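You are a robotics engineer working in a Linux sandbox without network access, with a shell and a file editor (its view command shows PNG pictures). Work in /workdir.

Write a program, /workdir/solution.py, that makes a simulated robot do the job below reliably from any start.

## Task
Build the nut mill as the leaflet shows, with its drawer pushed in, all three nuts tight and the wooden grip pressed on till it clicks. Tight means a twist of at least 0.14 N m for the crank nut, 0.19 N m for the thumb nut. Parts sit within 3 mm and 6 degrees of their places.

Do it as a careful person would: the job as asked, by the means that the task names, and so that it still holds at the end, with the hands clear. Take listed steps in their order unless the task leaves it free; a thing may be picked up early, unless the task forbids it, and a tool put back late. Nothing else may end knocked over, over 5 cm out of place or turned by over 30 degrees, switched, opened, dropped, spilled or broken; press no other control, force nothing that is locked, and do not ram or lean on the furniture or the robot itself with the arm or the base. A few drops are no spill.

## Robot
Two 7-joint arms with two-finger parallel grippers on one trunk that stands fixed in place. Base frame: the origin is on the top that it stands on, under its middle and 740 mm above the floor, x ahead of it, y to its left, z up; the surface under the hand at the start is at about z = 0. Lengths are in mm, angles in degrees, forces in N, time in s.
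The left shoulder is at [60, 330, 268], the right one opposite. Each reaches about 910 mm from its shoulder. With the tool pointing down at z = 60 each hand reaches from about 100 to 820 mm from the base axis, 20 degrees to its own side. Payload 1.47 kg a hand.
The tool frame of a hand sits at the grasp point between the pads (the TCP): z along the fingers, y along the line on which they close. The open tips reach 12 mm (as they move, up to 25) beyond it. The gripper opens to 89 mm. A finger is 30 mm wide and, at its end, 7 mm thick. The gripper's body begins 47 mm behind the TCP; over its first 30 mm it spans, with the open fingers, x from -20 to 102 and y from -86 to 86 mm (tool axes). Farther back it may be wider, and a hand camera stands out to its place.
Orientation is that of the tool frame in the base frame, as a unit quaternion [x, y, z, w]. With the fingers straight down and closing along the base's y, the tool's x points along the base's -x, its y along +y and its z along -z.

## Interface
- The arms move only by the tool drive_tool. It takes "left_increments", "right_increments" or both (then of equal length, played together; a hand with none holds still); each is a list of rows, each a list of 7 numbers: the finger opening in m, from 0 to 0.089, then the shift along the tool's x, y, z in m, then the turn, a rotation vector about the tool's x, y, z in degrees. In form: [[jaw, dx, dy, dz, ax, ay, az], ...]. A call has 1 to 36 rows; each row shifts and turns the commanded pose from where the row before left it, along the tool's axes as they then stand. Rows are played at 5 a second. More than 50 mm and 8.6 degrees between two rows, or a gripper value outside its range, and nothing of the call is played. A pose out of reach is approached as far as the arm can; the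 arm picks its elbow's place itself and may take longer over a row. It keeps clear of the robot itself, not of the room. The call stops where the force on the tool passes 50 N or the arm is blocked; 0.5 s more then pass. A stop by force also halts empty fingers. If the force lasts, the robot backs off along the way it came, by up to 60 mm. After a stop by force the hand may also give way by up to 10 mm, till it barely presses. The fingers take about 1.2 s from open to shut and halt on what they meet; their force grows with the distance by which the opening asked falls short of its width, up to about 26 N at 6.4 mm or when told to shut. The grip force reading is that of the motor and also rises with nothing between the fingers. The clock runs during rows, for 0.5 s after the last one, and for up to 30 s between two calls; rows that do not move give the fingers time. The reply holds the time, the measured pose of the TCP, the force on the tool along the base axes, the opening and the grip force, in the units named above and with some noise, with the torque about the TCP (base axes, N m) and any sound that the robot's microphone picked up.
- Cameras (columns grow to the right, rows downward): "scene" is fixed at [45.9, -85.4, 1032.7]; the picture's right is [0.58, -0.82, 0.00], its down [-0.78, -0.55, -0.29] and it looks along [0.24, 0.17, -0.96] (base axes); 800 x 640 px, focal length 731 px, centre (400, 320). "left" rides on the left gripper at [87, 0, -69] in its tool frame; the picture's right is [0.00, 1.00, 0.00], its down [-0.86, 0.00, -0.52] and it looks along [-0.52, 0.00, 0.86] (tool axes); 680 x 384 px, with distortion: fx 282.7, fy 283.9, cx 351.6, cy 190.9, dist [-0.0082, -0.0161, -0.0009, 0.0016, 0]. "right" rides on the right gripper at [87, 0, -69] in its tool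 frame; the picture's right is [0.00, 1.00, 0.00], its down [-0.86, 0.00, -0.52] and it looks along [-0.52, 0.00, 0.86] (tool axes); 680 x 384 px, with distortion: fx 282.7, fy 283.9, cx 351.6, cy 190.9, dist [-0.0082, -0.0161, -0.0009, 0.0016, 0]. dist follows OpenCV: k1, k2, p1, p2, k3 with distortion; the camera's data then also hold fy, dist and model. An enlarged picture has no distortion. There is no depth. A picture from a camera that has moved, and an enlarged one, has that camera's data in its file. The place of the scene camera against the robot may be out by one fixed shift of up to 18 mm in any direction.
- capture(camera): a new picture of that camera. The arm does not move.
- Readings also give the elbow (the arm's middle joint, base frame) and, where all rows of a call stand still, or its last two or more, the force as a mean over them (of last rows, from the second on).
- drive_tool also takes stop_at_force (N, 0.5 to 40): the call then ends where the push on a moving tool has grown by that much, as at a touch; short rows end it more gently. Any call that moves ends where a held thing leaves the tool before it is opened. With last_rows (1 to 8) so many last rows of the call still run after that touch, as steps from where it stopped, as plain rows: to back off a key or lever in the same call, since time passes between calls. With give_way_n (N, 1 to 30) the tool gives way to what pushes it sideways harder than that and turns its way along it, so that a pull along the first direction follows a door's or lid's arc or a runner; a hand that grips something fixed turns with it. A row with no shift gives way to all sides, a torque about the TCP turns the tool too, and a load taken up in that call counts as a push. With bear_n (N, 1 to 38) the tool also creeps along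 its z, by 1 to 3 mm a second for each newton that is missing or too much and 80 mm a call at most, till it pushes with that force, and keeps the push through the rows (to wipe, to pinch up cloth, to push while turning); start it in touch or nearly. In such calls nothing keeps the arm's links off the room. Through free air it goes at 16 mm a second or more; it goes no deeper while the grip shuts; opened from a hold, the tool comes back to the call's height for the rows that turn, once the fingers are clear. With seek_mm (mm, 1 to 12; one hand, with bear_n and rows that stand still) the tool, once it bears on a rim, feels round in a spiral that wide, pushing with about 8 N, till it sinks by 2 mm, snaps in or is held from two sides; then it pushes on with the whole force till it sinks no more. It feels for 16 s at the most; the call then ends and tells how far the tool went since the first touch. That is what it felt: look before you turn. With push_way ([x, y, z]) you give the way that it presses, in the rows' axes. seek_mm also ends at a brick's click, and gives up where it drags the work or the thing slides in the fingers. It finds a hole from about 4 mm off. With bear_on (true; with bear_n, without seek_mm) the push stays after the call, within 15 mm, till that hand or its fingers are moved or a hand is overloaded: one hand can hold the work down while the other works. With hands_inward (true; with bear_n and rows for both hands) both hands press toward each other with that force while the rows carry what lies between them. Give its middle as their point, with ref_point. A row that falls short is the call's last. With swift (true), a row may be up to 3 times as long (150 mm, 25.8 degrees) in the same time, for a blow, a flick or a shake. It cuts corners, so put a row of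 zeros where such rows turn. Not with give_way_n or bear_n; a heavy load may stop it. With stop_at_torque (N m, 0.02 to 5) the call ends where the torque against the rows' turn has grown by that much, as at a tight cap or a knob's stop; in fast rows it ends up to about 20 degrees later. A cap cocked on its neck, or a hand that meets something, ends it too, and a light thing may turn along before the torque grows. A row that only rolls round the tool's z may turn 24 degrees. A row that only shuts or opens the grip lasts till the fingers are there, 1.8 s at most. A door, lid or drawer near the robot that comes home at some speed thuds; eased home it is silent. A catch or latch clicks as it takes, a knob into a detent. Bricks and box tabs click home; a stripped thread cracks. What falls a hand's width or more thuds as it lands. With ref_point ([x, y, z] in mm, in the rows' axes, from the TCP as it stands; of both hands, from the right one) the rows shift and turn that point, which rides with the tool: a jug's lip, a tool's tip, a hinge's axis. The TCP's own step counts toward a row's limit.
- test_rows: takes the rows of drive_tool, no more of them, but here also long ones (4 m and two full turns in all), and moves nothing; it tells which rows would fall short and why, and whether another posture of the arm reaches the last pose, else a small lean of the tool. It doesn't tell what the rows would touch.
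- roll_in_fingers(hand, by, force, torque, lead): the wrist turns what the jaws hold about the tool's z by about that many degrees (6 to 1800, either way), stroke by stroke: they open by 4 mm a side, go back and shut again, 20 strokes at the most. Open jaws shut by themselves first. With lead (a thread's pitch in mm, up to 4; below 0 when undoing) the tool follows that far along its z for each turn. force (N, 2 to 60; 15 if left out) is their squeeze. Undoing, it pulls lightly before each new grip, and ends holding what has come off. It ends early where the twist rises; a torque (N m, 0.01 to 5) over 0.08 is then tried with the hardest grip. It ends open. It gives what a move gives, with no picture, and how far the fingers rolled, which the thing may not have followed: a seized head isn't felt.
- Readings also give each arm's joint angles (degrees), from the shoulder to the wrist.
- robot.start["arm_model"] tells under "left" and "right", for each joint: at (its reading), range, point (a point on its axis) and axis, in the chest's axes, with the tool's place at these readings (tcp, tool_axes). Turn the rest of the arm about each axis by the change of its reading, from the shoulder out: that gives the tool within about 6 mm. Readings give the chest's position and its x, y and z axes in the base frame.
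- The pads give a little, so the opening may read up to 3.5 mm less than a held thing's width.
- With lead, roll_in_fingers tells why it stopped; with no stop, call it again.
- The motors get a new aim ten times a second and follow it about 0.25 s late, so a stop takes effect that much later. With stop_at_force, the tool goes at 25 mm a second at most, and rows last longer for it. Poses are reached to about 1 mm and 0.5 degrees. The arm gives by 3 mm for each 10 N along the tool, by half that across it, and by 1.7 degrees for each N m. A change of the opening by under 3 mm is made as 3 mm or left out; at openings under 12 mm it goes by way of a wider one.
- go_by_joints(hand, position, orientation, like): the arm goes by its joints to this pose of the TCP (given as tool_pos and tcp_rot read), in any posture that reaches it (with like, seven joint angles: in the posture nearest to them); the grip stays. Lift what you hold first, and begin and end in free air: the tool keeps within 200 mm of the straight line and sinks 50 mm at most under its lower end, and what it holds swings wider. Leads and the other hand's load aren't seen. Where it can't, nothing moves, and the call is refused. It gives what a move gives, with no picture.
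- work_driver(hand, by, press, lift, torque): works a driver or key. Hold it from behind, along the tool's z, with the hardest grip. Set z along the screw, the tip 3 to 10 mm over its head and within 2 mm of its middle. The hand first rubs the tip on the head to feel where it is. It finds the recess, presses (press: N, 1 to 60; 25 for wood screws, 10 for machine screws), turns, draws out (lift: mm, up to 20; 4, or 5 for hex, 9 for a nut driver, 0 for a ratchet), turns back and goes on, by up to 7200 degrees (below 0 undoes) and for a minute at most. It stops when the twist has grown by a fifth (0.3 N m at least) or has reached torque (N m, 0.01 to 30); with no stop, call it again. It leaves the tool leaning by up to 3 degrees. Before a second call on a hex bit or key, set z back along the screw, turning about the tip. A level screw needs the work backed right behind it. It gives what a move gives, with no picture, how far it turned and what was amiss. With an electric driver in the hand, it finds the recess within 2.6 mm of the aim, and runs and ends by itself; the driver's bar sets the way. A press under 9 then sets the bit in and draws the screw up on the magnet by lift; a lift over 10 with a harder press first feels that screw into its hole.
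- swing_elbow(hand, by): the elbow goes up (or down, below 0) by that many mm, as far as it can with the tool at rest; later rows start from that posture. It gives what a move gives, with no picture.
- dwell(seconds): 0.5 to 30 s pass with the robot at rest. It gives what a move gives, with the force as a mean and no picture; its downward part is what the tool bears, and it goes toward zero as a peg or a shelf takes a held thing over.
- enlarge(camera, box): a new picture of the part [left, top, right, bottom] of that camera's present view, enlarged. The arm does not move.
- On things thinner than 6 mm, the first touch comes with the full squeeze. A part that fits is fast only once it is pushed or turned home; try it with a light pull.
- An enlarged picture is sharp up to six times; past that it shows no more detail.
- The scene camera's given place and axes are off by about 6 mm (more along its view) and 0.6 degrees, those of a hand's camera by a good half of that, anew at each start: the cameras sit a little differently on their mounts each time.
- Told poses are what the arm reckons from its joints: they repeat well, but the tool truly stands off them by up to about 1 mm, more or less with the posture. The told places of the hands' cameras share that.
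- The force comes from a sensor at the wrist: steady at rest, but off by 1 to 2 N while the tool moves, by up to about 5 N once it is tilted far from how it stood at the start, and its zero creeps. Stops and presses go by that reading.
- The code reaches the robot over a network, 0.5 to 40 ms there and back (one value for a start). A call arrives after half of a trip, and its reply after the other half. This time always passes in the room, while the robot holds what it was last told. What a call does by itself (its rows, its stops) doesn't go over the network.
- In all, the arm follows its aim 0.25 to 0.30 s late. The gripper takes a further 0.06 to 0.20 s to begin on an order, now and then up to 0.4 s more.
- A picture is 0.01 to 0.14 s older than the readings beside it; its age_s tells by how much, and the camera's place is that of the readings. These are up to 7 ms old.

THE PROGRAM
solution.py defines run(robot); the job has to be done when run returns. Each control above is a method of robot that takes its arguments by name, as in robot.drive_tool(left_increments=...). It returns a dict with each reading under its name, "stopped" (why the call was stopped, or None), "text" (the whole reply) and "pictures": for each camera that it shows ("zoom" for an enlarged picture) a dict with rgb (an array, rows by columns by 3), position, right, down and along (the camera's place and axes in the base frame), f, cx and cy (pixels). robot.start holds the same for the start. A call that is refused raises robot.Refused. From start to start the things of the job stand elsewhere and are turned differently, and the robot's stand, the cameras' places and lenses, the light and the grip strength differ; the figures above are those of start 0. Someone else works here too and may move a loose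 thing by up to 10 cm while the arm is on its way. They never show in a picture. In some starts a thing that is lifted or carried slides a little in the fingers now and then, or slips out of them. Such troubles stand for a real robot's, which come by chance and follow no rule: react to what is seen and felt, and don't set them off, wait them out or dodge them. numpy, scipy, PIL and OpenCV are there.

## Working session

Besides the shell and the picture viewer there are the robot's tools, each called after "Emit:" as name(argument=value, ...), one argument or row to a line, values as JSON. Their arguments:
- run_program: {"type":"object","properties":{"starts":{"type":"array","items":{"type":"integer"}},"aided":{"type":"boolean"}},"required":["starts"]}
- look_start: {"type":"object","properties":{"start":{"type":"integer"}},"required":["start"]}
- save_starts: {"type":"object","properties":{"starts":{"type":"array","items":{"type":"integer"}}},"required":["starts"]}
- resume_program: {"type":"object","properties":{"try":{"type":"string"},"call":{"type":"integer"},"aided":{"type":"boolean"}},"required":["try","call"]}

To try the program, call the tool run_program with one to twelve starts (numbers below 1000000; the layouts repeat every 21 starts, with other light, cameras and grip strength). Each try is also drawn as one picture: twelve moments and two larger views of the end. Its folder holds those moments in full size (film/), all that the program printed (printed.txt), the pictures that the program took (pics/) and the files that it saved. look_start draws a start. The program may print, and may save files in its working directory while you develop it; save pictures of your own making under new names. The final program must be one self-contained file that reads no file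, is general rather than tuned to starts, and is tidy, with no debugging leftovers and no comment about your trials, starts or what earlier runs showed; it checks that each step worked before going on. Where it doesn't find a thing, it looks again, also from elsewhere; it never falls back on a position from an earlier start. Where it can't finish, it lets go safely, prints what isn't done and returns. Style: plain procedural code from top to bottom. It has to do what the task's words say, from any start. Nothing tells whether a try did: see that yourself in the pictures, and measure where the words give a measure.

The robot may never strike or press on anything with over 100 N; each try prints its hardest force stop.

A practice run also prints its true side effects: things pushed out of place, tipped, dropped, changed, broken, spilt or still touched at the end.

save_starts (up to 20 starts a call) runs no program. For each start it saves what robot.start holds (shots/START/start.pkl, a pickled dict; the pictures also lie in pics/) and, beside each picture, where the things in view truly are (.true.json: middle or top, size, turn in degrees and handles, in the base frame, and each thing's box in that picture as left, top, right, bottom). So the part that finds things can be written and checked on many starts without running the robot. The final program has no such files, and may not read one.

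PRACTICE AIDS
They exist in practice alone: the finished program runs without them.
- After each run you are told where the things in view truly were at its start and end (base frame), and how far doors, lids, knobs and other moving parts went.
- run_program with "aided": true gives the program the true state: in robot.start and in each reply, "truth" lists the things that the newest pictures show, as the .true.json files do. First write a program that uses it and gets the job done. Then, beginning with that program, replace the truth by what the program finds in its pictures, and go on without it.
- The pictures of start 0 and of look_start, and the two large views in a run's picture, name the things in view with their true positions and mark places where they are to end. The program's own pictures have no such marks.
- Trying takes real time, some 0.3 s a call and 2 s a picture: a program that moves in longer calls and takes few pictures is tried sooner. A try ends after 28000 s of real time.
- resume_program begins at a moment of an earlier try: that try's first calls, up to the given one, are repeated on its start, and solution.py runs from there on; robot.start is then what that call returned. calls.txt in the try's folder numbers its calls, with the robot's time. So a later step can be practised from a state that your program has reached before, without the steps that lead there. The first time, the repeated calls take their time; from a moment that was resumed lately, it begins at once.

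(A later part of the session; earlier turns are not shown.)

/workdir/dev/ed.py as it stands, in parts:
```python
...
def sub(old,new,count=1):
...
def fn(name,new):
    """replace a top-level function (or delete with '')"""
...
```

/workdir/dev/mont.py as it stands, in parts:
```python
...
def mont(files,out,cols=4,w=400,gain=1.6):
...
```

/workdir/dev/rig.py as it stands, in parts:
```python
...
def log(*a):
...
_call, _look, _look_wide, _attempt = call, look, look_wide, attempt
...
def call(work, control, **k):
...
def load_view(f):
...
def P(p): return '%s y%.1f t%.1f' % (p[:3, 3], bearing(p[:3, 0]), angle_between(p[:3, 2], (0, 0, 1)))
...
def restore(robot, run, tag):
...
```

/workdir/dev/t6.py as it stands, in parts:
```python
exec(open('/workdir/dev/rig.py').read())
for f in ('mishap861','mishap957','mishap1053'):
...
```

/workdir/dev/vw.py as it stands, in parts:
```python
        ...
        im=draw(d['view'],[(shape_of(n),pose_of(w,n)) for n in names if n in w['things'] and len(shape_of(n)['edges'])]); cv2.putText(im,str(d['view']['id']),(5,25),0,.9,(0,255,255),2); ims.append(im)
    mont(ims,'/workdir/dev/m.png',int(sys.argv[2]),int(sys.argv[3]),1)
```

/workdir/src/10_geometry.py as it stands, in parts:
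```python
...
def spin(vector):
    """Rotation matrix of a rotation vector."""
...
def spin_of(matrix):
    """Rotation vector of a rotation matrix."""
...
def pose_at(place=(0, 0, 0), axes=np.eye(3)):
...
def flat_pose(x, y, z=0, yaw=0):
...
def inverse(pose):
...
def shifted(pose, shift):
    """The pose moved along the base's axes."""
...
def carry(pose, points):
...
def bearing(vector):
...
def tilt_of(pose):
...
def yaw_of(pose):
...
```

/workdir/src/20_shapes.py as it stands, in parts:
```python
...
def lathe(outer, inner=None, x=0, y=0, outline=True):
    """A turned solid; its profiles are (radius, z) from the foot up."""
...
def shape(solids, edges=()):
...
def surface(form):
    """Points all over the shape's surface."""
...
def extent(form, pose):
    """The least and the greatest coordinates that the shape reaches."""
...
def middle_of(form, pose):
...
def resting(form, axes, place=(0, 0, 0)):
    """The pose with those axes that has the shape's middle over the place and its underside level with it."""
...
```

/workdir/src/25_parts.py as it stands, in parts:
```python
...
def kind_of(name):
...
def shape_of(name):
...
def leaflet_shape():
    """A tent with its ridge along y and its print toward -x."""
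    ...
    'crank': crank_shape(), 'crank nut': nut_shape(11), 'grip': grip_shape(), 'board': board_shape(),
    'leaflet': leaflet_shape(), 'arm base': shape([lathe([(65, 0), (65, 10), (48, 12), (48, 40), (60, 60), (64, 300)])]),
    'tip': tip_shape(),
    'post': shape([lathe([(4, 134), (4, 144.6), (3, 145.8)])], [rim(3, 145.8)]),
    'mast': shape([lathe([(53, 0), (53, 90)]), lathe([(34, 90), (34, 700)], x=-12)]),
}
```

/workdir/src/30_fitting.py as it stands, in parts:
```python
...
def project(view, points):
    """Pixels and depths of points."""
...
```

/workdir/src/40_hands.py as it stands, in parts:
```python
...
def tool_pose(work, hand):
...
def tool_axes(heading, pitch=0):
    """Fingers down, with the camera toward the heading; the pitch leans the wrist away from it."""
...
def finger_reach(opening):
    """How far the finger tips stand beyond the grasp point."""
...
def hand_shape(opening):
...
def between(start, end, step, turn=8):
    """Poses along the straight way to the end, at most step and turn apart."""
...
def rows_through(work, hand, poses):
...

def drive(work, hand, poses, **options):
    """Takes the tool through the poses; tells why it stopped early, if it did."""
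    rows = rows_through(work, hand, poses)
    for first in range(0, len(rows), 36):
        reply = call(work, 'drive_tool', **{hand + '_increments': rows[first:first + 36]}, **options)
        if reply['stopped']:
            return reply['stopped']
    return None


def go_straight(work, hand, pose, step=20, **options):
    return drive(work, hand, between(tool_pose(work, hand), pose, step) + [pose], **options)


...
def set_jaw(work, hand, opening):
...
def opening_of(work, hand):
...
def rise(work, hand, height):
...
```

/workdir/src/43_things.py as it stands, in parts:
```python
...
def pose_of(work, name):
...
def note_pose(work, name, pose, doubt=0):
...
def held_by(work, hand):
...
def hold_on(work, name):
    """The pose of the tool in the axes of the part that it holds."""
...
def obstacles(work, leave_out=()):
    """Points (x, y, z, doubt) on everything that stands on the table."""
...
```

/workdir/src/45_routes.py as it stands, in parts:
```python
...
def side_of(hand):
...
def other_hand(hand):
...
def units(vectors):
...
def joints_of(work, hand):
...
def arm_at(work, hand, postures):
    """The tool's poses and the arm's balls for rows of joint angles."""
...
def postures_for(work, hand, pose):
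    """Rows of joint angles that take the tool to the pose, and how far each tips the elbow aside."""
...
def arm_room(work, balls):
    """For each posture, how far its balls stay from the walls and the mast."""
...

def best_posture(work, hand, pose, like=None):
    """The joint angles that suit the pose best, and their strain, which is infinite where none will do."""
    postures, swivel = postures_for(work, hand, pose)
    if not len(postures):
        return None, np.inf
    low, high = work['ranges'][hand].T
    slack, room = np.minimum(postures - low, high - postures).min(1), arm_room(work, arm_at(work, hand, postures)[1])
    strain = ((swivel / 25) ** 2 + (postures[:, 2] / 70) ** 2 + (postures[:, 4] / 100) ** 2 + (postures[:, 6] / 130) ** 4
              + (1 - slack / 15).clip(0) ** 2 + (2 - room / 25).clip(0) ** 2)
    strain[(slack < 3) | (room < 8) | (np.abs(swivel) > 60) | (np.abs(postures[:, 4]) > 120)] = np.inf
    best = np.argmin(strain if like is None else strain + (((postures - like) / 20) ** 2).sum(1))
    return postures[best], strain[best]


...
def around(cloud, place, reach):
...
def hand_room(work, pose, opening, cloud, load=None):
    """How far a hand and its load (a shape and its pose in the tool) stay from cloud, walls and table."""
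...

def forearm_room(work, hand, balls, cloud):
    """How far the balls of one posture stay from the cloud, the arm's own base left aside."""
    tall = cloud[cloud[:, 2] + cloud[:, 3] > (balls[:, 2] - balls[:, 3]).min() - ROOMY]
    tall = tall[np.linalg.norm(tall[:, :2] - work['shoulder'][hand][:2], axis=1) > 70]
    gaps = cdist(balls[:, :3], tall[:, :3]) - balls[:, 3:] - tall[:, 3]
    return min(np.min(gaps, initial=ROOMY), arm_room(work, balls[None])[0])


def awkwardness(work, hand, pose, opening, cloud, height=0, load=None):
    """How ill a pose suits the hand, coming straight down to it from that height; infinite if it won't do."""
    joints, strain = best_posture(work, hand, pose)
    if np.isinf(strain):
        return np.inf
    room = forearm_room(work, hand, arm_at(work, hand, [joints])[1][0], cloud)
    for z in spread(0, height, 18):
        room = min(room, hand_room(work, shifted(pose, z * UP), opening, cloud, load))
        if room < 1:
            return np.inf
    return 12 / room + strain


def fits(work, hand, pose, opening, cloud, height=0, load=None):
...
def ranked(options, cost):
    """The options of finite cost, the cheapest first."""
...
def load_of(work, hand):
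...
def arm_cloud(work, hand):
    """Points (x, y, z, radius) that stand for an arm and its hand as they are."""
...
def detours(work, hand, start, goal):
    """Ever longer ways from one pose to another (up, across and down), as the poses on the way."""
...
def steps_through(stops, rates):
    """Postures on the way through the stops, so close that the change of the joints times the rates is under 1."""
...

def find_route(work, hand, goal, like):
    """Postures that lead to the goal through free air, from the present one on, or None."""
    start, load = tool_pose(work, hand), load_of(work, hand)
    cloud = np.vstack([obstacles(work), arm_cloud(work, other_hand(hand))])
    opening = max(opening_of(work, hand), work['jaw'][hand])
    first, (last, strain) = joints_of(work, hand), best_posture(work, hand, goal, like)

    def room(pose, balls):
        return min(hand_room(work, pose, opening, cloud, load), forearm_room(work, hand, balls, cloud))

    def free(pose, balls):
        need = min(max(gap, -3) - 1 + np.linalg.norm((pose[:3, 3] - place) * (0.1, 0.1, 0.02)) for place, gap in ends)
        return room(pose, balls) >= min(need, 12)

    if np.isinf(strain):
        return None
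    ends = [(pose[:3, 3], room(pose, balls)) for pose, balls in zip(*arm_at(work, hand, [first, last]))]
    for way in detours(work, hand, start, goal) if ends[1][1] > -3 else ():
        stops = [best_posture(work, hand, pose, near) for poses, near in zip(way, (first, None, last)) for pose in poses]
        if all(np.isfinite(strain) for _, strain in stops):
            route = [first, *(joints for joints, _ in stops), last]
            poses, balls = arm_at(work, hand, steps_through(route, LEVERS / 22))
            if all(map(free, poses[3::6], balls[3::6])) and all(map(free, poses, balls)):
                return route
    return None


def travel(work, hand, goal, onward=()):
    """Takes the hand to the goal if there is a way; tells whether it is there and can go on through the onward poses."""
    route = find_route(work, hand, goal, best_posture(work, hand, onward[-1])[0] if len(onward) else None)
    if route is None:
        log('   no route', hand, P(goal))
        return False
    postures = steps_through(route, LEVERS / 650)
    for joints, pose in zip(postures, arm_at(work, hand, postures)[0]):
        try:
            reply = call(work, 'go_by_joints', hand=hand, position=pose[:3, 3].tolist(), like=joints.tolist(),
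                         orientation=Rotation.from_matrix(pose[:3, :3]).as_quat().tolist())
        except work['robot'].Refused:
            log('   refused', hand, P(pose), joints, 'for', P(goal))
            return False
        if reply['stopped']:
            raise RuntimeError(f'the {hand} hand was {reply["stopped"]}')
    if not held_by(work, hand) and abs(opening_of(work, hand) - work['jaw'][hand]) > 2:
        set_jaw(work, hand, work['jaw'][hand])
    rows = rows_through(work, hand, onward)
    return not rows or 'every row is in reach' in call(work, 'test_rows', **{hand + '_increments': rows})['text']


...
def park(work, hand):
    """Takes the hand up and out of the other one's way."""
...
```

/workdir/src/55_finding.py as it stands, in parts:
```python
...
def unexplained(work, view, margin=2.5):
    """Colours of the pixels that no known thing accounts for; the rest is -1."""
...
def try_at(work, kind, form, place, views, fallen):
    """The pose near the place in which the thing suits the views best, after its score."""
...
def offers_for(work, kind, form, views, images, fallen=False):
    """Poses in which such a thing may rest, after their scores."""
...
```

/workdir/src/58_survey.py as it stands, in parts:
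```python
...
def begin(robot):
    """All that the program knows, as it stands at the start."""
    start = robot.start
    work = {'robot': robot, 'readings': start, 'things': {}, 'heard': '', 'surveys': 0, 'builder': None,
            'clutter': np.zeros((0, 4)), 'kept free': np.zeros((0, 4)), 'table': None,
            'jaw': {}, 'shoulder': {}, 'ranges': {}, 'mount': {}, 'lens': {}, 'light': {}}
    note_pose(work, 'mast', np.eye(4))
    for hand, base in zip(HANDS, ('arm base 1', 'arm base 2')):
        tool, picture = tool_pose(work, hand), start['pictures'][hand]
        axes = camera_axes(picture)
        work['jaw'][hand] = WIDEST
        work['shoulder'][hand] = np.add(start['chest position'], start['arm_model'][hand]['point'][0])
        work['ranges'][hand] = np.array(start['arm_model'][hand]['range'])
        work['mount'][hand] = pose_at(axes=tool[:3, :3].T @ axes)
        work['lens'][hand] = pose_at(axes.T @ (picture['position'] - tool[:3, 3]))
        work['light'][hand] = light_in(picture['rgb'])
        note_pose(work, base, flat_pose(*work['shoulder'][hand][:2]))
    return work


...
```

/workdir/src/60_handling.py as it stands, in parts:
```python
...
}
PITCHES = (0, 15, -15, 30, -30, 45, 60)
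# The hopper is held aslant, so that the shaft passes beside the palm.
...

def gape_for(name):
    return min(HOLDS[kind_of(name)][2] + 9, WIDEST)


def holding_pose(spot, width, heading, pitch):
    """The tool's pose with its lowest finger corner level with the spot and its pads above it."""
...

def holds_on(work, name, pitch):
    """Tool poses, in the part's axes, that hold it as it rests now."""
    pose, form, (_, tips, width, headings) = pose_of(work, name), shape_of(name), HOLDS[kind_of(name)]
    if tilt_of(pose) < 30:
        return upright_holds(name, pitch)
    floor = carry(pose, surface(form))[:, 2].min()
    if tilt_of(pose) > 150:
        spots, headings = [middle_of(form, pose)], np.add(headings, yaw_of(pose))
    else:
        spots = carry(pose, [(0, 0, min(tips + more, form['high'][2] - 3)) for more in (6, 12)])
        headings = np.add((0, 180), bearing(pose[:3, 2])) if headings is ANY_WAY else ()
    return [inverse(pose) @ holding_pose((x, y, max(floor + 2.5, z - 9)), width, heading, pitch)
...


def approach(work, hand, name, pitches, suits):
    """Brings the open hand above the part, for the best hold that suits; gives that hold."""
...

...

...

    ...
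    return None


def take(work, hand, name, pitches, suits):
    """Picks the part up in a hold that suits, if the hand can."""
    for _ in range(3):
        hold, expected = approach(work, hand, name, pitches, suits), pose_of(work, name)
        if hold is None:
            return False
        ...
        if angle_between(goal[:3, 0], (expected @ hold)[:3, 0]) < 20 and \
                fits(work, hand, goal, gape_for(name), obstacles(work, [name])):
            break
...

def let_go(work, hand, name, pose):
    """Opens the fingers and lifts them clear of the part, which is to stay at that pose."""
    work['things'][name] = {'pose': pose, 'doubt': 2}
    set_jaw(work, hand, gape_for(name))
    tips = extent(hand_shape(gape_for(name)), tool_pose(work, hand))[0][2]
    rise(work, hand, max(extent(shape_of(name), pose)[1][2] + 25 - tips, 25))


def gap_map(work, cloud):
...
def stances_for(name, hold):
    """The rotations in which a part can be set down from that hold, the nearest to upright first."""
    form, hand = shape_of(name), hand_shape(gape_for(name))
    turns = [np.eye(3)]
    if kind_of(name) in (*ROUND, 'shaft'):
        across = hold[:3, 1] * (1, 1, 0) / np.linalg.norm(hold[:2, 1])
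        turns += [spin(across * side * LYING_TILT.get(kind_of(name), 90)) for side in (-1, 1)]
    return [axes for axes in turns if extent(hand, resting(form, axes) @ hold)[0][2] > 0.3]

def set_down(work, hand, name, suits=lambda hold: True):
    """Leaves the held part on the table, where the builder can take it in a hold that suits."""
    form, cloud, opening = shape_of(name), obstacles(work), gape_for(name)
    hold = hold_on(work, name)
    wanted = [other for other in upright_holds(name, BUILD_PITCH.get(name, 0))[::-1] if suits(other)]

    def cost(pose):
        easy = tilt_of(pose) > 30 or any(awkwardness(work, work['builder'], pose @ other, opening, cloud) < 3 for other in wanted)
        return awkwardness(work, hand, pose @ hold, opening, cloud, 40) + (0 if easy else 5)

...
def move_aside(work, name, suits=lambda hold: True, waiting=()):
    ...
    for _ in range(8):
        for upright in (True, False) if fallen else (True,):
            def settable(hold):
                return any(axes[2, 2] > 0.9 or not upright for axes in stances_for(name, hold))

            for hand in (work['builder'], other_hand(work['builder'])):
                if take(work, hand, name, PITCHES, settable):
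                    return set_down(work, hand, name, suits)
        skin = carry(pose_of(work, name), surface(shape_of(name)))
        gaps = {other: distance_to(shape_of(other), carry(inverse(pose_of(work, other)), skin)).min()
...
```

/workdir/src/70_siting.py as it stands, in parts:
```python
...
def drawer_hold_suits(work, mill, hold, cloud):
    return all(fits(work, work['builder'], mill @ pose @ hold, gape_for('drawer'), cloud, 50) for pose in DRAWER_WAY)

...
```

```bash
cd /workdir && cat > dev/t8.py <<'E'
"""t8.py run tag lo hi kind x y: why a part is missed in the wide views with ids lo..hi"""
exec(open('/workdir/dev/rig.py').read())
sys.path.insert(0,'/workdir/dev'); from mont import mont
run,tag,lo,hi,kind,x,y=sys.argv[1:8]; kind=kind.replace('_',' '); place=np.array([float(x),float(y),0])
work=restore(None,run,tag)
views=[load_view(f)['view'] for f in sorted(glob.glob('/workdir/runs/%s/views/*w.pkl'%run)) if int(lo)<=int(os.path.basename(f)[:4])<=int(hi)]
for v in views: v['pose']=v['stand']@work['lens'][v['hand']]
for n in list(work['things']):
    if kind_of(n)==kind: del work['things'][n]
images=[unexplained(work,v) for v in views]
print(len(views),[(round(s,2),p is not None and p[:2,3].round().tolist()) for s,p in offers_for(work,kind,SHAPES[kind],views,images)])
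s,p=try_at(work,kind,SHAPES[kind],place,views,False); print(s,p is not None and P(p))
ims=[]
for v,im in zip(views,images):
    px=project(v,[place+(0,0,8)])[0][0].astype(int)
    if 0<px[0]<v['rgb'].shape[1] and 0<px[1]<v['rgb'].shape[0]:
        a=cv2.getRectSubPix(np.clip(v['rgb'][:,:,::-1]*1.5,0,255).astype('u1'),(120,120),tuple(map(float,px)))
        pal=np.array([(255,150,0),(0,0,0),(128,128,128),(255,255,255),(0,200,255),(0,0,255),(0,160,0),(40,80,140),(255,0,255),(255,0,255),(255,0,255),(90,0,90)],'u1')
        b=cv2.getRectSubPix(pal[im],(120,120),tuple(map(float,px))); ims.append(np.vstack([a,b]))
mont(ims,'/workdir/dev/m.png',8,180,1)
E
python dev/t8.py 035_start16 step1 0 100 collar 599 -17; cat src/35_colours.py; grep -A12 "STEP survey 18[45]" runs/035_start0/log.txt | grep "ring" | head -3
```

```text
14 [(np.float64(0.15), [601.0, -13.0]), (np.float64(0.05), [733.0, 9.0]), (np.float64(0.07), [751.0, 470.0]), (np.float64(0.03), [737.0, -211.0]), (np.float64(0.05), [750.0, 2.0]), (np.float64(0.04), [749.0, -43.0]), (np.float64(0.03), [749.0, -48.0]), (np.float64(0.07), [749.0, 518.0]), (np.float64(0.03), [746.0, -169.0]), (np.float64(0.07), [734.0, -124.0])]
0.15263947419477458 [601.  -13.5   0. ] y-0.0 t0.0
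# ---------------------------------------------------------------------------------------------
# Colours
# ---------------------------------------------------------------------------------------------

TABLE, PALE, GREEN, RED, WOOD, BRASS, DARK = range(7)
TABLE_RGB = np.array([0.65, 0.82, 0.97])
# Red and blue over green, as logarithms, for all colours but the last.
HUES = np.array([(-0.22, 0.16), (0, 0), (-0.4, -0.17), (0.8, -0.05), (0.3, -0.35), (0.15, -0.8)], np.float32)
COLOUR_OF = {'body': GREEN, 'drawer': WOOD, 'ring': DARK, 'shaft': DARK, 'hopper': BRASS, 'spacer': DARK,
             'bar': GREEN, 'thumb nut': BRASS, 'bush': PALE, 'collar': PALE, 'crank': RED, 'crank nut': DARK,
             'grip': WOOD, 'board': WOOD, 'leaflet': PALE}


def light_in(rgb):
    """What white looks like in a picture, told from the blue table in it."""
    tones = np.log(cv2.blur(rgb, (5, 5))[::4, ::4].reshape(-1, 3) + 1.0)
    tones = tones[tones[:, 1] > 3.4]
    hues = tones - tones[:, 1:2]
    table = hues[:, 2] > np.percentile(hues[:, 2], 88)
    for _ in range(4):
        table = np.linalg.norm(hues - np.median(hues[table], 0), axis=1) < 0.08
    return (np.exp(np.median(tones[table], 0)) / TABLE_RGB).astype(np.float32)


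def colours(view):
    """The colour of each pixel."""
    if view.get('colours') is None:
        red, green, blue = np.moveaxis(np.log(cv2.GaussianBlur(view['rgb'] / view['light'], (0, 0), 0.7) + 0.03), -1, 0)
        nearest = np.argmin([(red - green - u) ** 2 + (blue - green - v) ** 2 for u, v in HUES], 0)
        dark = (green < -0.85) & (nearest <= PALE) | (green < -2.3)
        view['colours'] = np.where(dark, DARK, nearest).astype(np.uint8)
    return view['colours']


def silhouette(view, things, margin=0):
    """The pixels that the (shape, pose) pairs cover, grown by a margin."""
    mask = np.zeros(view['rgb'].shape[:2], np.uint8)
    for form, pose in things:
        for solid in form['solids']:
            if 'outer' in solid:
                points = np.vstack([rim(r + margin, z + dz, *solid['axis'])[::3, :3]
                                    for r, z in solid['outer'] for dz in (-margin, margin)])
                points = carry(pose, points)
            else:
                points = corners(solid, pose, margin)
            pixels, depth = project(view, points)
            if (depth > 5).sum() > 2:
                cv2.fillConvexPoly(mask, cv2.convexHull(pixels[depth > 5].round().astype(np.int32)), 1)
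    return mask > 0


def pick_out(view, image, points, outside):
    """The image's pixels at the points; those that the view misses get the outside value."""
    pixels, depth = project(view, points)
    inside = in_picture(view, pixels, 0) & (depth > 20)
    columns, rows = np.moveaxis(np.where(inside[..., None], pixels + 0.5, 0).astype(int), -1, 0)
    return np.where(inside, image[rows, columns], outside)
   still there ring 0.01 1.8554286341090416
```

View /workdir/dev/m.png

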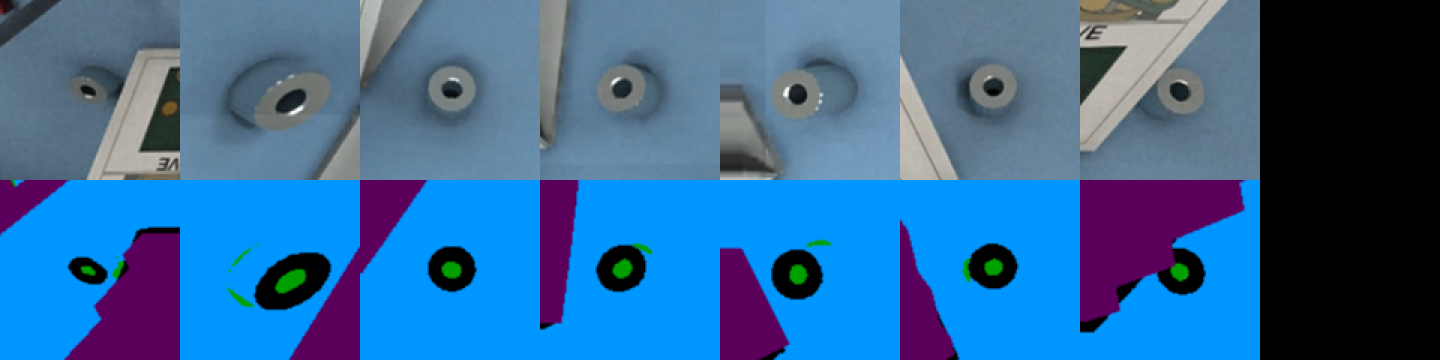

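```bash
cd /workdir
cat > solution.py <<'E'
exec(open('/workdir/dev/rig.py').read())
def run(robot):
    work=begin(robot); h='left'; work['table']=np.array([[-50,-1000],[745,900.]])
    def st(tag,r=None):
        log(tag, work['readings']['time'], joints_of(work,h), P(tool_pose(work,h)), opening_of(work,h), [l for l in r['text'].split('\n') if l.startswith(('strokes','fingers rolled','stopped','left joints'))] if r else '')
    def rif(**k): st('rif %s'%k, _call(work,'roll_in_fingers',hand=h,**k))
    work['jaw'][h]=37
    p=holding_pose((261,258,3),28,-20,0)
    p=holding_pose((453,432,10),48,15,0); work['jaw'][h]=60
    travel(work,h,shifted(p,50*UP)); go_straight(work,h,p); st('at')
    rif(by=60); rif(by=120); rif(by=120); rif(by=200); rif(by=360)
    rise(work,h,150)
    post=carry(flat_pose(451,245,0,-82),(-58,0,0)); p=holding_pose((*post[:2],120),8,0,0); work['jaw'][h]=30
    travel(work,h,shifted(p,70*UP)); go_straight(work,h,p); st('at')
    rif(by=120,lead=1.25,torque=0.12)
    p=holding_pose((*post[:2],120),8,60,0); go_straight(work,h,p); st('at')
    rif(by=120,lead=1.25,torque=0.3)
    p=holding_pose((*post[:2],120),8,60,0); go_straight(work,h,p); st('at')
    rif(by=30,lead=1.25,torque=0.12)
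E
```

```text
(no output)
```

Emit:
run_program(
  starts=[10],
  aided=true,
)

```text
start 10: the program ran to its end; ended at 139 s after 18 calls; force stops 0; side effects: none; picture: runs/037_start10/film.png
truly, at the start (base frame, mm): mill body middle [451.0, 245.0, 73.0], turned -82.0 degrees; meal drawer middle [136.0, 474.0, 19.0], turned 9.0 degrees; burr ring middle [453.0, 432.0, 12.0], turned 79.0 degrees; cone shaft middle [428.0, 26.0, 73.0], turned -102.0 degrees; brass hopper middle [326.0, 568.0, 26.0], turned 12.0 degrees; bridge bar middle [384.0, 36.0, 23.0], turned -102.0 degrees; nylon bush middle [166.0, 93.0, 5.0], turned 10.0 degrees; knurled collar middle [261.0, 258.0, 8.0], turned 97.0 degrees; crank arm middle [216.0, 25.0, 16.0], turned 142.0 degrees; long spacer middle [345.0, 222.0, 30.0], turned 20.0 degrees; long spacer middle [314.0, 343.0, 30.0], turned -157.0 degrees; wooden grip middle [224.0, 115.0, 12.0], turned 100.0 degrees; crank nut middle [270.0, 165.0, 9.0], turned 154.0 degrees; thumb nut middle [145.0, 174.0, 9.0], turned 145.0 degrees; thumb nut middle [238.0, 358.0, 9.0], turned 164.0 degrees; parts board middle [387.0, 35.0, 9.0], turned -102.0 degrees
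truly, at the end (base frame, mm): mill body middle [451.0, 246.0, 73.0], turned -82.0 degrees; meal drawer middle [136.0, 474.0, 19.0], turned 9.0 degrees; burr ring middle [456.0, 433.0, 12.0], turned -60.0 degrees; cone shaft middle [428.0, 26.0, 73.0], turned -102.0 degrees; brass hopper middle [326.0, 568.0, 26.0], turned 12.0 degrees; bridge bar middle [384.0, 36.0, 23.0], turned -102.0 degrees; nylon bush middle [166.0, 93.0, 5.0], turned 10.0 degrees; knurled collar middle [261.0, 258.0, 8.0], turned 97.0 degrees; crank arm middle [216.0, 25.0, 16.0], turned 142.0 degrees; long spacer middle [345.0, 222.0, 30.0], turned 20.0 degrees; long spacer middle [314.0, 343.0, 30.0], turned -157.0 degrees; wooden grip middle [224.0, 115.0, 12.0], turned 100.0 degrees; crank nut middle [270.0, 165.0, 9.0], turned 154.0 degrees; thumb nut middle [145.0, 174.0, 9.0], turned 145.0 degrees; thumb nut middle [238.0, 358.0, 9.0], turned 164.0 degrees; leaflet middle [645.0, 264.0, 135.0], turned -89.0 degrees
```

```bash
cd /workdir && cut -c1-330 runs/037_start10/log.txt
```

```text
at 7.7 [-14.8  10.1   0.2 142.3   0.   27.8   0.5] [452.7 431.9  32.9] y15.1 t179.8 60.2 
rif {'by': 60} 14.1 [-21.9   9.8   7.1 142.7  -2.5  27.4 -57.8] [452.6 431.4  33.7] y-45.1 t179.8 71.0 ['fingers rolled: 60.0', 'strokes: 1']
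rif {'by': 120} 30.9 [-20.8   9.9   5.9 142.4  -2.   27.7 -58.1] [452.9 432.6  33.7] y-45.0 t179.9 71.7 ['fingers rolled: 120.0', 'strokes: 3']
rif {'by': 120} 48.3 [-19.6   9.9   4.9 142.5  -1.9  27.3 -58.4] [453.4 432.1  33.8] y-45.3 t179.7 70.4 ['fingers rolled: 120.0', 'strokes: 3']
rif {'by': 200} 67.4 [-20.8  10.1   6.  142.1  -2.7  27.8 -77.8] [454.1 433.   33.7] y-65.2 t179.7 71.0 ['fingers rolled: 200.0', 'strokes: 3']
rif {'by': 360} 96.5 [-19.1  10.2   4.3 142.4  -3.2  27.  -77.1] [455.  433.9  33.3] y-65.1 t179.1 71.0 ['fingers rolled: 360.0', 'strokes: 3']
at 105.3 [  3.9  -9.6   0.2 142.2   0.2  47.2   4. ] [443.3 302.5 144.2] y0.1 t179.7 30.4 
rif {'by': 120, 'lead': 1.25, 'torque': 0.12} 115.3 [  13.8   -9.6   -9.9  142.    -1.7   47.5 -114.8] [443.1 303.2 144.2] y-120.0 t179.6 14.4 ['fingers rolled: 120.0', 'strokes: 2']
at 120.7 [ -2.   -9.6   6.1 142.3   0.8  47.2  63.5] [443.1 303.1 143.8] y60.0 t179.6 29.4 
rif {'by': 120, 'lead': 1.25, 'torque': 0.3} 128.9 [  8.2  -9.4  -3.9 142.   -1.1  47.4 -55.1] [443.5 302.  143.7] y-60.3 t179.7 14.4 ['fingers rolled: 120.0', 'strokes: 2']
at 132.9 [ -2.2  -9.7   6.2 142.    1.6  47.4  63.3] [444.3 302.5 146.1] y60.5 t179.7 30.4 
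rif {'by': 30, 'lead': 1.25, 'torque': 0.12} 139.1 [  0.4  -9.8   3.6 142.1   1.   47.7  33.5] [442.5 303.  145.6] y30.3 t179.8 14.4 ['fingers rolled: 30.0', 'strokes: 1']
```

```bash
cd /workdir && python - <<'E'
import sys; sys.path.insert(0,'/workdir/dev')
from ed import *
# ---- arms
sub("""    'leaflet': leaflet_shape(), 'arm base': shape([lathe([(65, 0), (65, 10), (48, 12), (48, 40), (60, 60), (64, 300)])]),""",
    """    'leaflet': leaflet_shape(), 'arm base': shape([lathe([(65, 0), (65, 10), (52, 150), (56, 300)])]),""")
sub("note_pose(work, base, flat_pose(*work['shoulder'][hand][:2]))","note_pose(work, base, flat_pose(*work['shoulder'][hand][:2]), 9)")
sub("""    'post': shape([lathe([(4, 134), (4, 144.6), (3, 145.8)])], [rim(3, 145.8)]),
""","""    'post': shape([lathe([(4, 134), (4, 144.6), (3, 145.8)])], [rim(3, 145.8)]),
    'pin': shape([lathe([(4, 22), (4, 31), (3, 32)], x=CRANK_THROW)], [rim(3, 32, CRANK_THROW)]),
""")
fn('best_posture','''
def good_postures(work, hand, pose, like=None):
    """The joint angles that will do for the pose, each with its strain, the best first."""
    postures, swivel = postures_for(work, hand, pose)
    if not len(postures):
        return []
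    low, high = work['ranges'][hand].T
    slack, room = np.minimum(postures - low, high - postures).min(1), arm_room(work, arm_at(work, hand, postures)[1])
    strain = ((swivel / 25) ** 2 + (postures[:, 2] / 70) ** 2 + (postures[:, 4] / 100) ** 2 + (postures[:, 6] / 130) ** 4
              + (1 - slack / 15).clip(0) ** 2 + (1.6 - room / 55).clip(0) ** 2)
    able = (slack > 3) & (room > 8) & (np.abs(swivel) < 60) & (np.abs(postures[:, 4]) < 100)
    order = np.argsort(strain if like is None else strain + (((postures - like) / 20) ** 2).sum(1))
    return [(postures[i], strain[i]) for i in order if able[i]]


def best_posture(work, hand, pose, like=None):
    return next(iter(good_postures(work, hand, pose, like)), (None, np.inf))


def followed(work, hand, joints, poses):
    """The postures that the arm takes, from the given one on, when its tool is led through the poses."""
    postures, starts = [joints], [arm_at(work, hand, [joints])[0][0], *poses]
    for start, end in zip(starts, poses):
        for step in between(start, end, 25, 12):
            tools = np.vstack([arm_at(work, hand, joints + np.eye(8, 7, -1) / 100)[0], [step]])
            changes = np.c_[tools[1:, :3, 3] - tools[0, :3, 3], spin_of(tools[1:, :3, :3] @ tools[0, :3, :3].T)]
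            joints = joints + np.linalg.pinv(changes[:7].T) @ changes[7] / 100
        postures.append(joints)
    return np.array(postures)


def wall_gaps(work, hand, joints, poses):
    """The room that the arm has in the given posture and at each of the poses that it is led through."""
    return arm_room(work, arm_at(work, hand, followed(work, hand, joints, poses))[1])
''')
fn('forearm_room','''
def forearm_room(work, hand, balls, cloud):
    """How far the balls of one posture stay from the cloud, the arm's own base left aside."""
    tall = cloud[cloud[:, 2] + cloud[:, 3] > (balls[:, 2] - balls[:, 3]).min() - ROOMY]
    tall = tall[np.linalg.norm(tall[:, :2] - work['shoulder'][hand][:2], axis=1) > 70]
    gaps = cdist(balls[:, :3], tall[:, :3]) - balls[:, 3:] - tall[:, 3]
    return min(np.min(gaps, initial=ROOMY), arm_room(work, balls[None])[0])


def shoulder_balls(work, hand, joints):
    across = spin(-side_of(hand) * joints[0] * UP) @ ACROSS
    return np.c_[work['shoulder'][hand] + np.outer((-60, 0, 60), across), np.full(3, 62)]
''')
sub("""    room = forearm_room(work, hand, arm_at(work, hand, [joints])[1][0], cloud)
    for z in""","""    room = forearm_room(work, hand, arm_at(work, hand, [joints])[1][0], cloud)
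    cloud = np.vstack([around(cloud, pose[:3, 3], 400), shoulder_balls(work, hand, joints)])
    for z in""")
fn('find_route','''
def find_route(work, hand, goal, onward):
    """Postures that lead through free air from the present one to the goal, and let the tool go onward; or None."""
    start, load, first = tool_pose(work, hand), load_of(work, hand), joints_of(work, hand)
    cloud = np.vstack([obstacles(work), arm_cloud(work, other_hand(hand))])
    opening = max(opening_of(work, hand), work['jaw'][hand])
    postures = good_postures(work, hand, goal, best_posture(work, hand, onward[0])[0] if len(onward) else None)
    last = next((joints for joints, _ in postures[:8] if wall_gaps(work, hand, joints, onward).min() > 8), None)

    def room(pose, balls):
        return min(hand_room(work, pose, opening, cloud, load), forearm_room(work, hand, balls, cloud))

    def free(pose, balls):
        need = min(gap - 1 + np.linalg.norm((pose[:3, 3] - place) * (0.1, 0.1, 0.02)) for place, gap in ends)
        return room(pose, balls) >= min(need, 12)

    if last is None:
        return None
    ends = [(pose[:3, 3], room(pose, balls)) for pose, balls in zip(*arm_at(work, hand, [first, last]))]
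    for way in detours(work, hand, start, goal) if ends[1][1] > -3 else ():
        stops = [best_posture(work, hand, pose, near) for poses, near in zip(way, (first, None, last)) for pose in poses]
        if all(np.isfinite(strain) for _, strain in stops):
            route = [first, *(joints for joints, _ in stops), last]
            poses, balls = arm_at(work, hand, steps_through(route, LEVERS / 22))
            if all(map(free, poses[3::6], balls[3::6])) and all(map(free, poses, balls)):
                return route
    return None


def take_posture(work, hand, joints):
    """Moves the arm's joints to those angles; tells whether the robot would."""
    pose = arm_at(work, hand, [joints])[0][0]
    try:
        reply = call(work, 'go_by_joints', hand=hand, position=pose[:3, 3].tolist(), like=joints.tolist(),
                     orientation=Rotation.from_matrix(pose[:3, :3]).as_quat().tolist())
    except work['robot'].Refused as refusal:
        log('   refused', hand, P(pose), joints, str(refusal)[:140])
        return False
    if reply['stopped']:
        raise RuntimeError(f'the {hand} hand was {reply["stopped"]}')
    return True
''')
fn('travel','''
def travel(work, hand, goal, onward=()):
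    """Takes the hand to the goal if there is a way; tells whether it is there and can go on through the onward poses."""
    route = find_route(work, hand, goal, onward)
    if route is None:
        log('   no route', hand, P(goal))
        return False
    for leg in zip(route, route[1:]):
        if not [take_posture(work, hand, joints) for joints in steps_through(leg, LEVERS / 650)][-1]:
            return False
    if not held_by(work, hand) and abs(opening_of(work, hand) - work['jaw'][hand]) > 2:
        set_jaw(work, hand, work['jaw'][hand])
    rows = rows_through(work, hand, onward)
    return not rows or 'every row is in reach' in call(work, 'test_rows', **{hand + '_increments': rows})['text']
''')
fn('drive','''
def drive(work, hand, poses, **options):
    """Takes the tool through the poses, as far as the arm stays off the walls; tells why it stopped early, if it did."""
    gaps = wall_gaps(work, hand, joints_of(work, hand), poses)
    count = np.cumprod(gaps[1:] > min(3, gaps[0] - 1)).sum()
    rows = rows_through(work, hand, poses[:count])
    for first in range(0, count, 36):
        reply = call(work, 'drive_tool', **{hand + '_increments': rows[first:first + 36]}, **options)
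        if reply['stopped']:
            return reply['stopped']
    if count < len(poses): log('   WALL guard', gaps)
    return None if count == len(poses) else 'a wall is in the way'
''')
# ---- handling
sub("PITCHES = (0, 15, -15, 30, -30, 45, 60)","""# Further holds, which only serve to move a part: the crank's pin and the drawer's rear half.
SPARE_HOLDS = {'crank': (((CRANK_THROW, 0),), 14, 8, (60, 90, 120, 240, 270, 300)), 'drawer': (((0, 10), (0, 36)), 14, 54, (90, 270))}
PITCHES = (0, 15, -15, 30, -30, -37, 45, 60)""")
fn('gape_for','''
def gape_for(name, hold):
    """The opening in which the fingers go round the part, for a pose of the tool in the part's axes."""
    x, y, z = carry(inverse(hold), surface(shape_of(name))).T
    return min(2 * np.abs(y[(np.abs(x) < 17) & (z < 26)]).max(initial=4) + 9, WIDEST)
''')
fn('holding_pose','''
def holding_pose(spot, width, heading, pitch, shy=0):
    """The tool's pose with its lowest finger corner level with the spot, and its pads above it or shy of it."""
    axes, tip = tool_axes(heading, pitch), finger_reach(width)
    pad = axes @ (-8 * np.clip(pitch / 30, -1, 1), 0, tip - 6) + spin((0, 0, heading)) @ (shy * np.sign(pitch), 0, 0)
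    corner = axes @ (-15.5 * np.sign(pitch), 0, tip)
    return pose_at(np.subtract(spot, (pad[0], pad[1], corner[2])), axes)
''')
fn('holds_on','''
def holds_on(work, name, pitch, makeshift):
    """Tool poses, in the part's axes, that hold it as it rests now: the usual ones, or makeshifts for a tight spot."""
    pose, form, kind = pose_of(work, name), shape_of(name), kind_of(name)
    spots, tips, width, headings = SPARE_HOLDS.get(kind, HOLDS[kind]) if makeshift else HOLDS[kind]
    floor, turn = carry(pose, surface(form))[:, 2].min(), yaw_of(pose)
    if tilt_of(pose) < 30:
        spots = [(x, y, min(tips, 1.5) if makeshift and tips < 5 else tips) for x, y in spots]
        pose, turn = np.eye(4), 0
    elif tilt_of(pose) > 150:
        spots = [middle_of(form, pose) - 9 * UP]
    elif headings is ANY_WAY:
        spots, turn = carry(pose, [(0, 0, min(tips + more, form['high'][2] - 3)) for more in (6, 12)]) - 9 * UP, bearing(pose[:3, 2])
        headings = (0, 180)
        if makeshift and form['high'][2] < 70:
            spots, headings = [middle_of(form, pose) - 9 * UP], (90, 270)
    else:
        spots = []
    floor = floor + 1.5 if tilt_of(pose) else 0
    return [inverse(pose) @ holding_pose((x, y, max(floor, z)), width, turn + heading, pitch, shy)
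            for x, y, z in spots for heading in headings for shy in ((0, 6, 12) if makeshift and abs(pitch) > 20 else (0,))]
''')
fn('approach','''
def approach(work, hand, name, holds, suits):
    """Brings the open hand above the part, for the best of the holds that suits; gives that hold."""
    pose, cloud = pose_of(work, name), obstacles(work, [name])
    top = extent(shape_of(name), pose)[1][2]

    def height(hold):
        return top + 25 - extent(hand_shape(gape_for(name, hold)), pose @ hold)[0][2]

    def cost(hold):
        return awkwardness(work, hand, pose @ hold, gape_for(name, hold), cloud, height(hold)) + (180 - tilt_of(pose @ hold)) / 12

    for hold in islice(filter(suits, ranked(holds, cost)), 10):
        park(work, other_hand(hand))
        work['jaw'][hand] = gape_for(name, hold)
        if travel(work, hand, shifted(pose @ hold, height(hold) * UP), [pose @ hold]):
            return hold
    return None
''')
sub("def take(work, hand, name, pitches, suits):","def take(work, hand, name, pitches, suits, makeshift=False):")
sub("""        hold, expected = approach(work, hand, name, pitches, suits), pose_of(work, name)
""","""        holds = [hold for pitch in pitches for hold in holds_on(work, name, pitch, makeshift)]
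        hold, expected = approach(work, hand, name, holds, suits), pose_of(work, name)
""")
sub("fits(work, hand, goal, gape_for(name), obstacles(work, [name])):","fits(work, hand, goal, work['jaw'][hand], obstacles(work, [name])):")
fn('let_go','''
def let_go(work, hand, name, pose):
    """Opens the fingers and lifts them clear of the part, which is to stay at that pose."""
    work['things'][name] = {'pose': pose, 'doubt': 2}
    set_jaw(work, hand, opening_of(work, hand) + 9)
    tips = extent(hand_shape(work['jaw'][hand]), tool_pose(work, hand))[0][2]
    rise(work, hand, max(extent(shape_of(name), pose)[1][2] + 25 - tips, 25))
''')
sub("form, hand = shape_of(name), hand_shape(gape_for(name))","form, hand = shape_of(name), hand_shape(gape_for(name, hold))")
sub("""    if kind_of(name) in (*ROUND, 'shaft'):
        across""","""    if kind_of(name) in (*ROUND, 'shaft'):
        across""")
sub("""        across = hold[:3, 1] * (1, 1, 0) / np.linalg.norm(hold[:2, 1])
        turns += [spin(across * side * LYING_TILT.get(kind_of(name), 90)) for side in (-1, 1)]
    return [axes for axes in turns if extent(hand, resting(form, axes) @ hold)[0][2] > 0.3]""",
"""        across = units(hold[:3, 1] * (1, 1, 0) if abs(hold[2, 1]) < 0.7 else np.cross(hold[:3, 2], UP))
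        turns += [spin(across * side * LYING_TILT.get(kind_of(name), 90)) for side in (-1, 1)]
    return [axes for axes in turns if extent(hand, resting(form, axes) @ hold)[0][2] > -2]""")
sub("""    form, cloud, opening = shape_of(name), obstacles(work), gape_for(name)
    hold = hold_on(work, name)
""","""    form, cloud, hold = shape_of(name), obstacles(work), hold_on(work, name)
""")
sub("""any(awkwardness(work, work['builder'], pose @ other, opening, cloud) < 3 for other in wanted)
        return awkwardness(work, hand, pose @ hold, opening, cloud, 40) + (0 if easy else 5)""",
"""any(awkwardness(work, work['builder'], pose @ other, gape_for(name, other), cloud) < 3
                                         for other in wanted)
        return awkwardness(work, hand, shifted(pose @ hold, 3 * UP), gape_for(name, hold), cloud, 40) + (0 if easy else 5)""")
sub("""        for upright in (True, False) if fallen else (True,):
            def settable(hold):
                return any(axes[2, 2] > 0.9 or not upright for axes in stances_for(name, hold))

            for hand in (work['builder'], other_hand(work['builder'])):
                if take(work, hand, name, PITCHES, settable):
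                    return set_down(work, hand, name, suits)
""","""        for upright, makeshift in ((True, False), (False, False), (False, True)) if fallen else ((True, False), (True, True)):
            def settable(hold):
                return any(axes[2, 2] > 0.9 or not upright for axes in stances_for(name, hold))

            for hand in (work['builder'], other_hand(work['builder'])):
                if take(work, hand, name, PITCHES, settable, makeshift):
                    return set_down(work, hand, name, suits)
""")
sub("gape_for('drawer'), cloud, 50)","gape_for('drawer', hold), cloud, 50)")
E
grep -n "gape_for(name)" src/*.py
```

```text
src/80_steps.py:212:        return awkwardness(work, hand, shifted(seat @ hold, low), gape_for(name), cloud, height)
src/80_steps.py:365:    work['jaw'][hand] = gape_for(name)
src/80_steps.py:366:    poses = ranked([seat @ hold for hold in upright_holds(name, 0)], lambda pose: awkwardness(work, hand, pose, gape_for(name), cloud, 45))
src/80_steps.py:387:        set_jaw(work, hand, gape_for(name))
```

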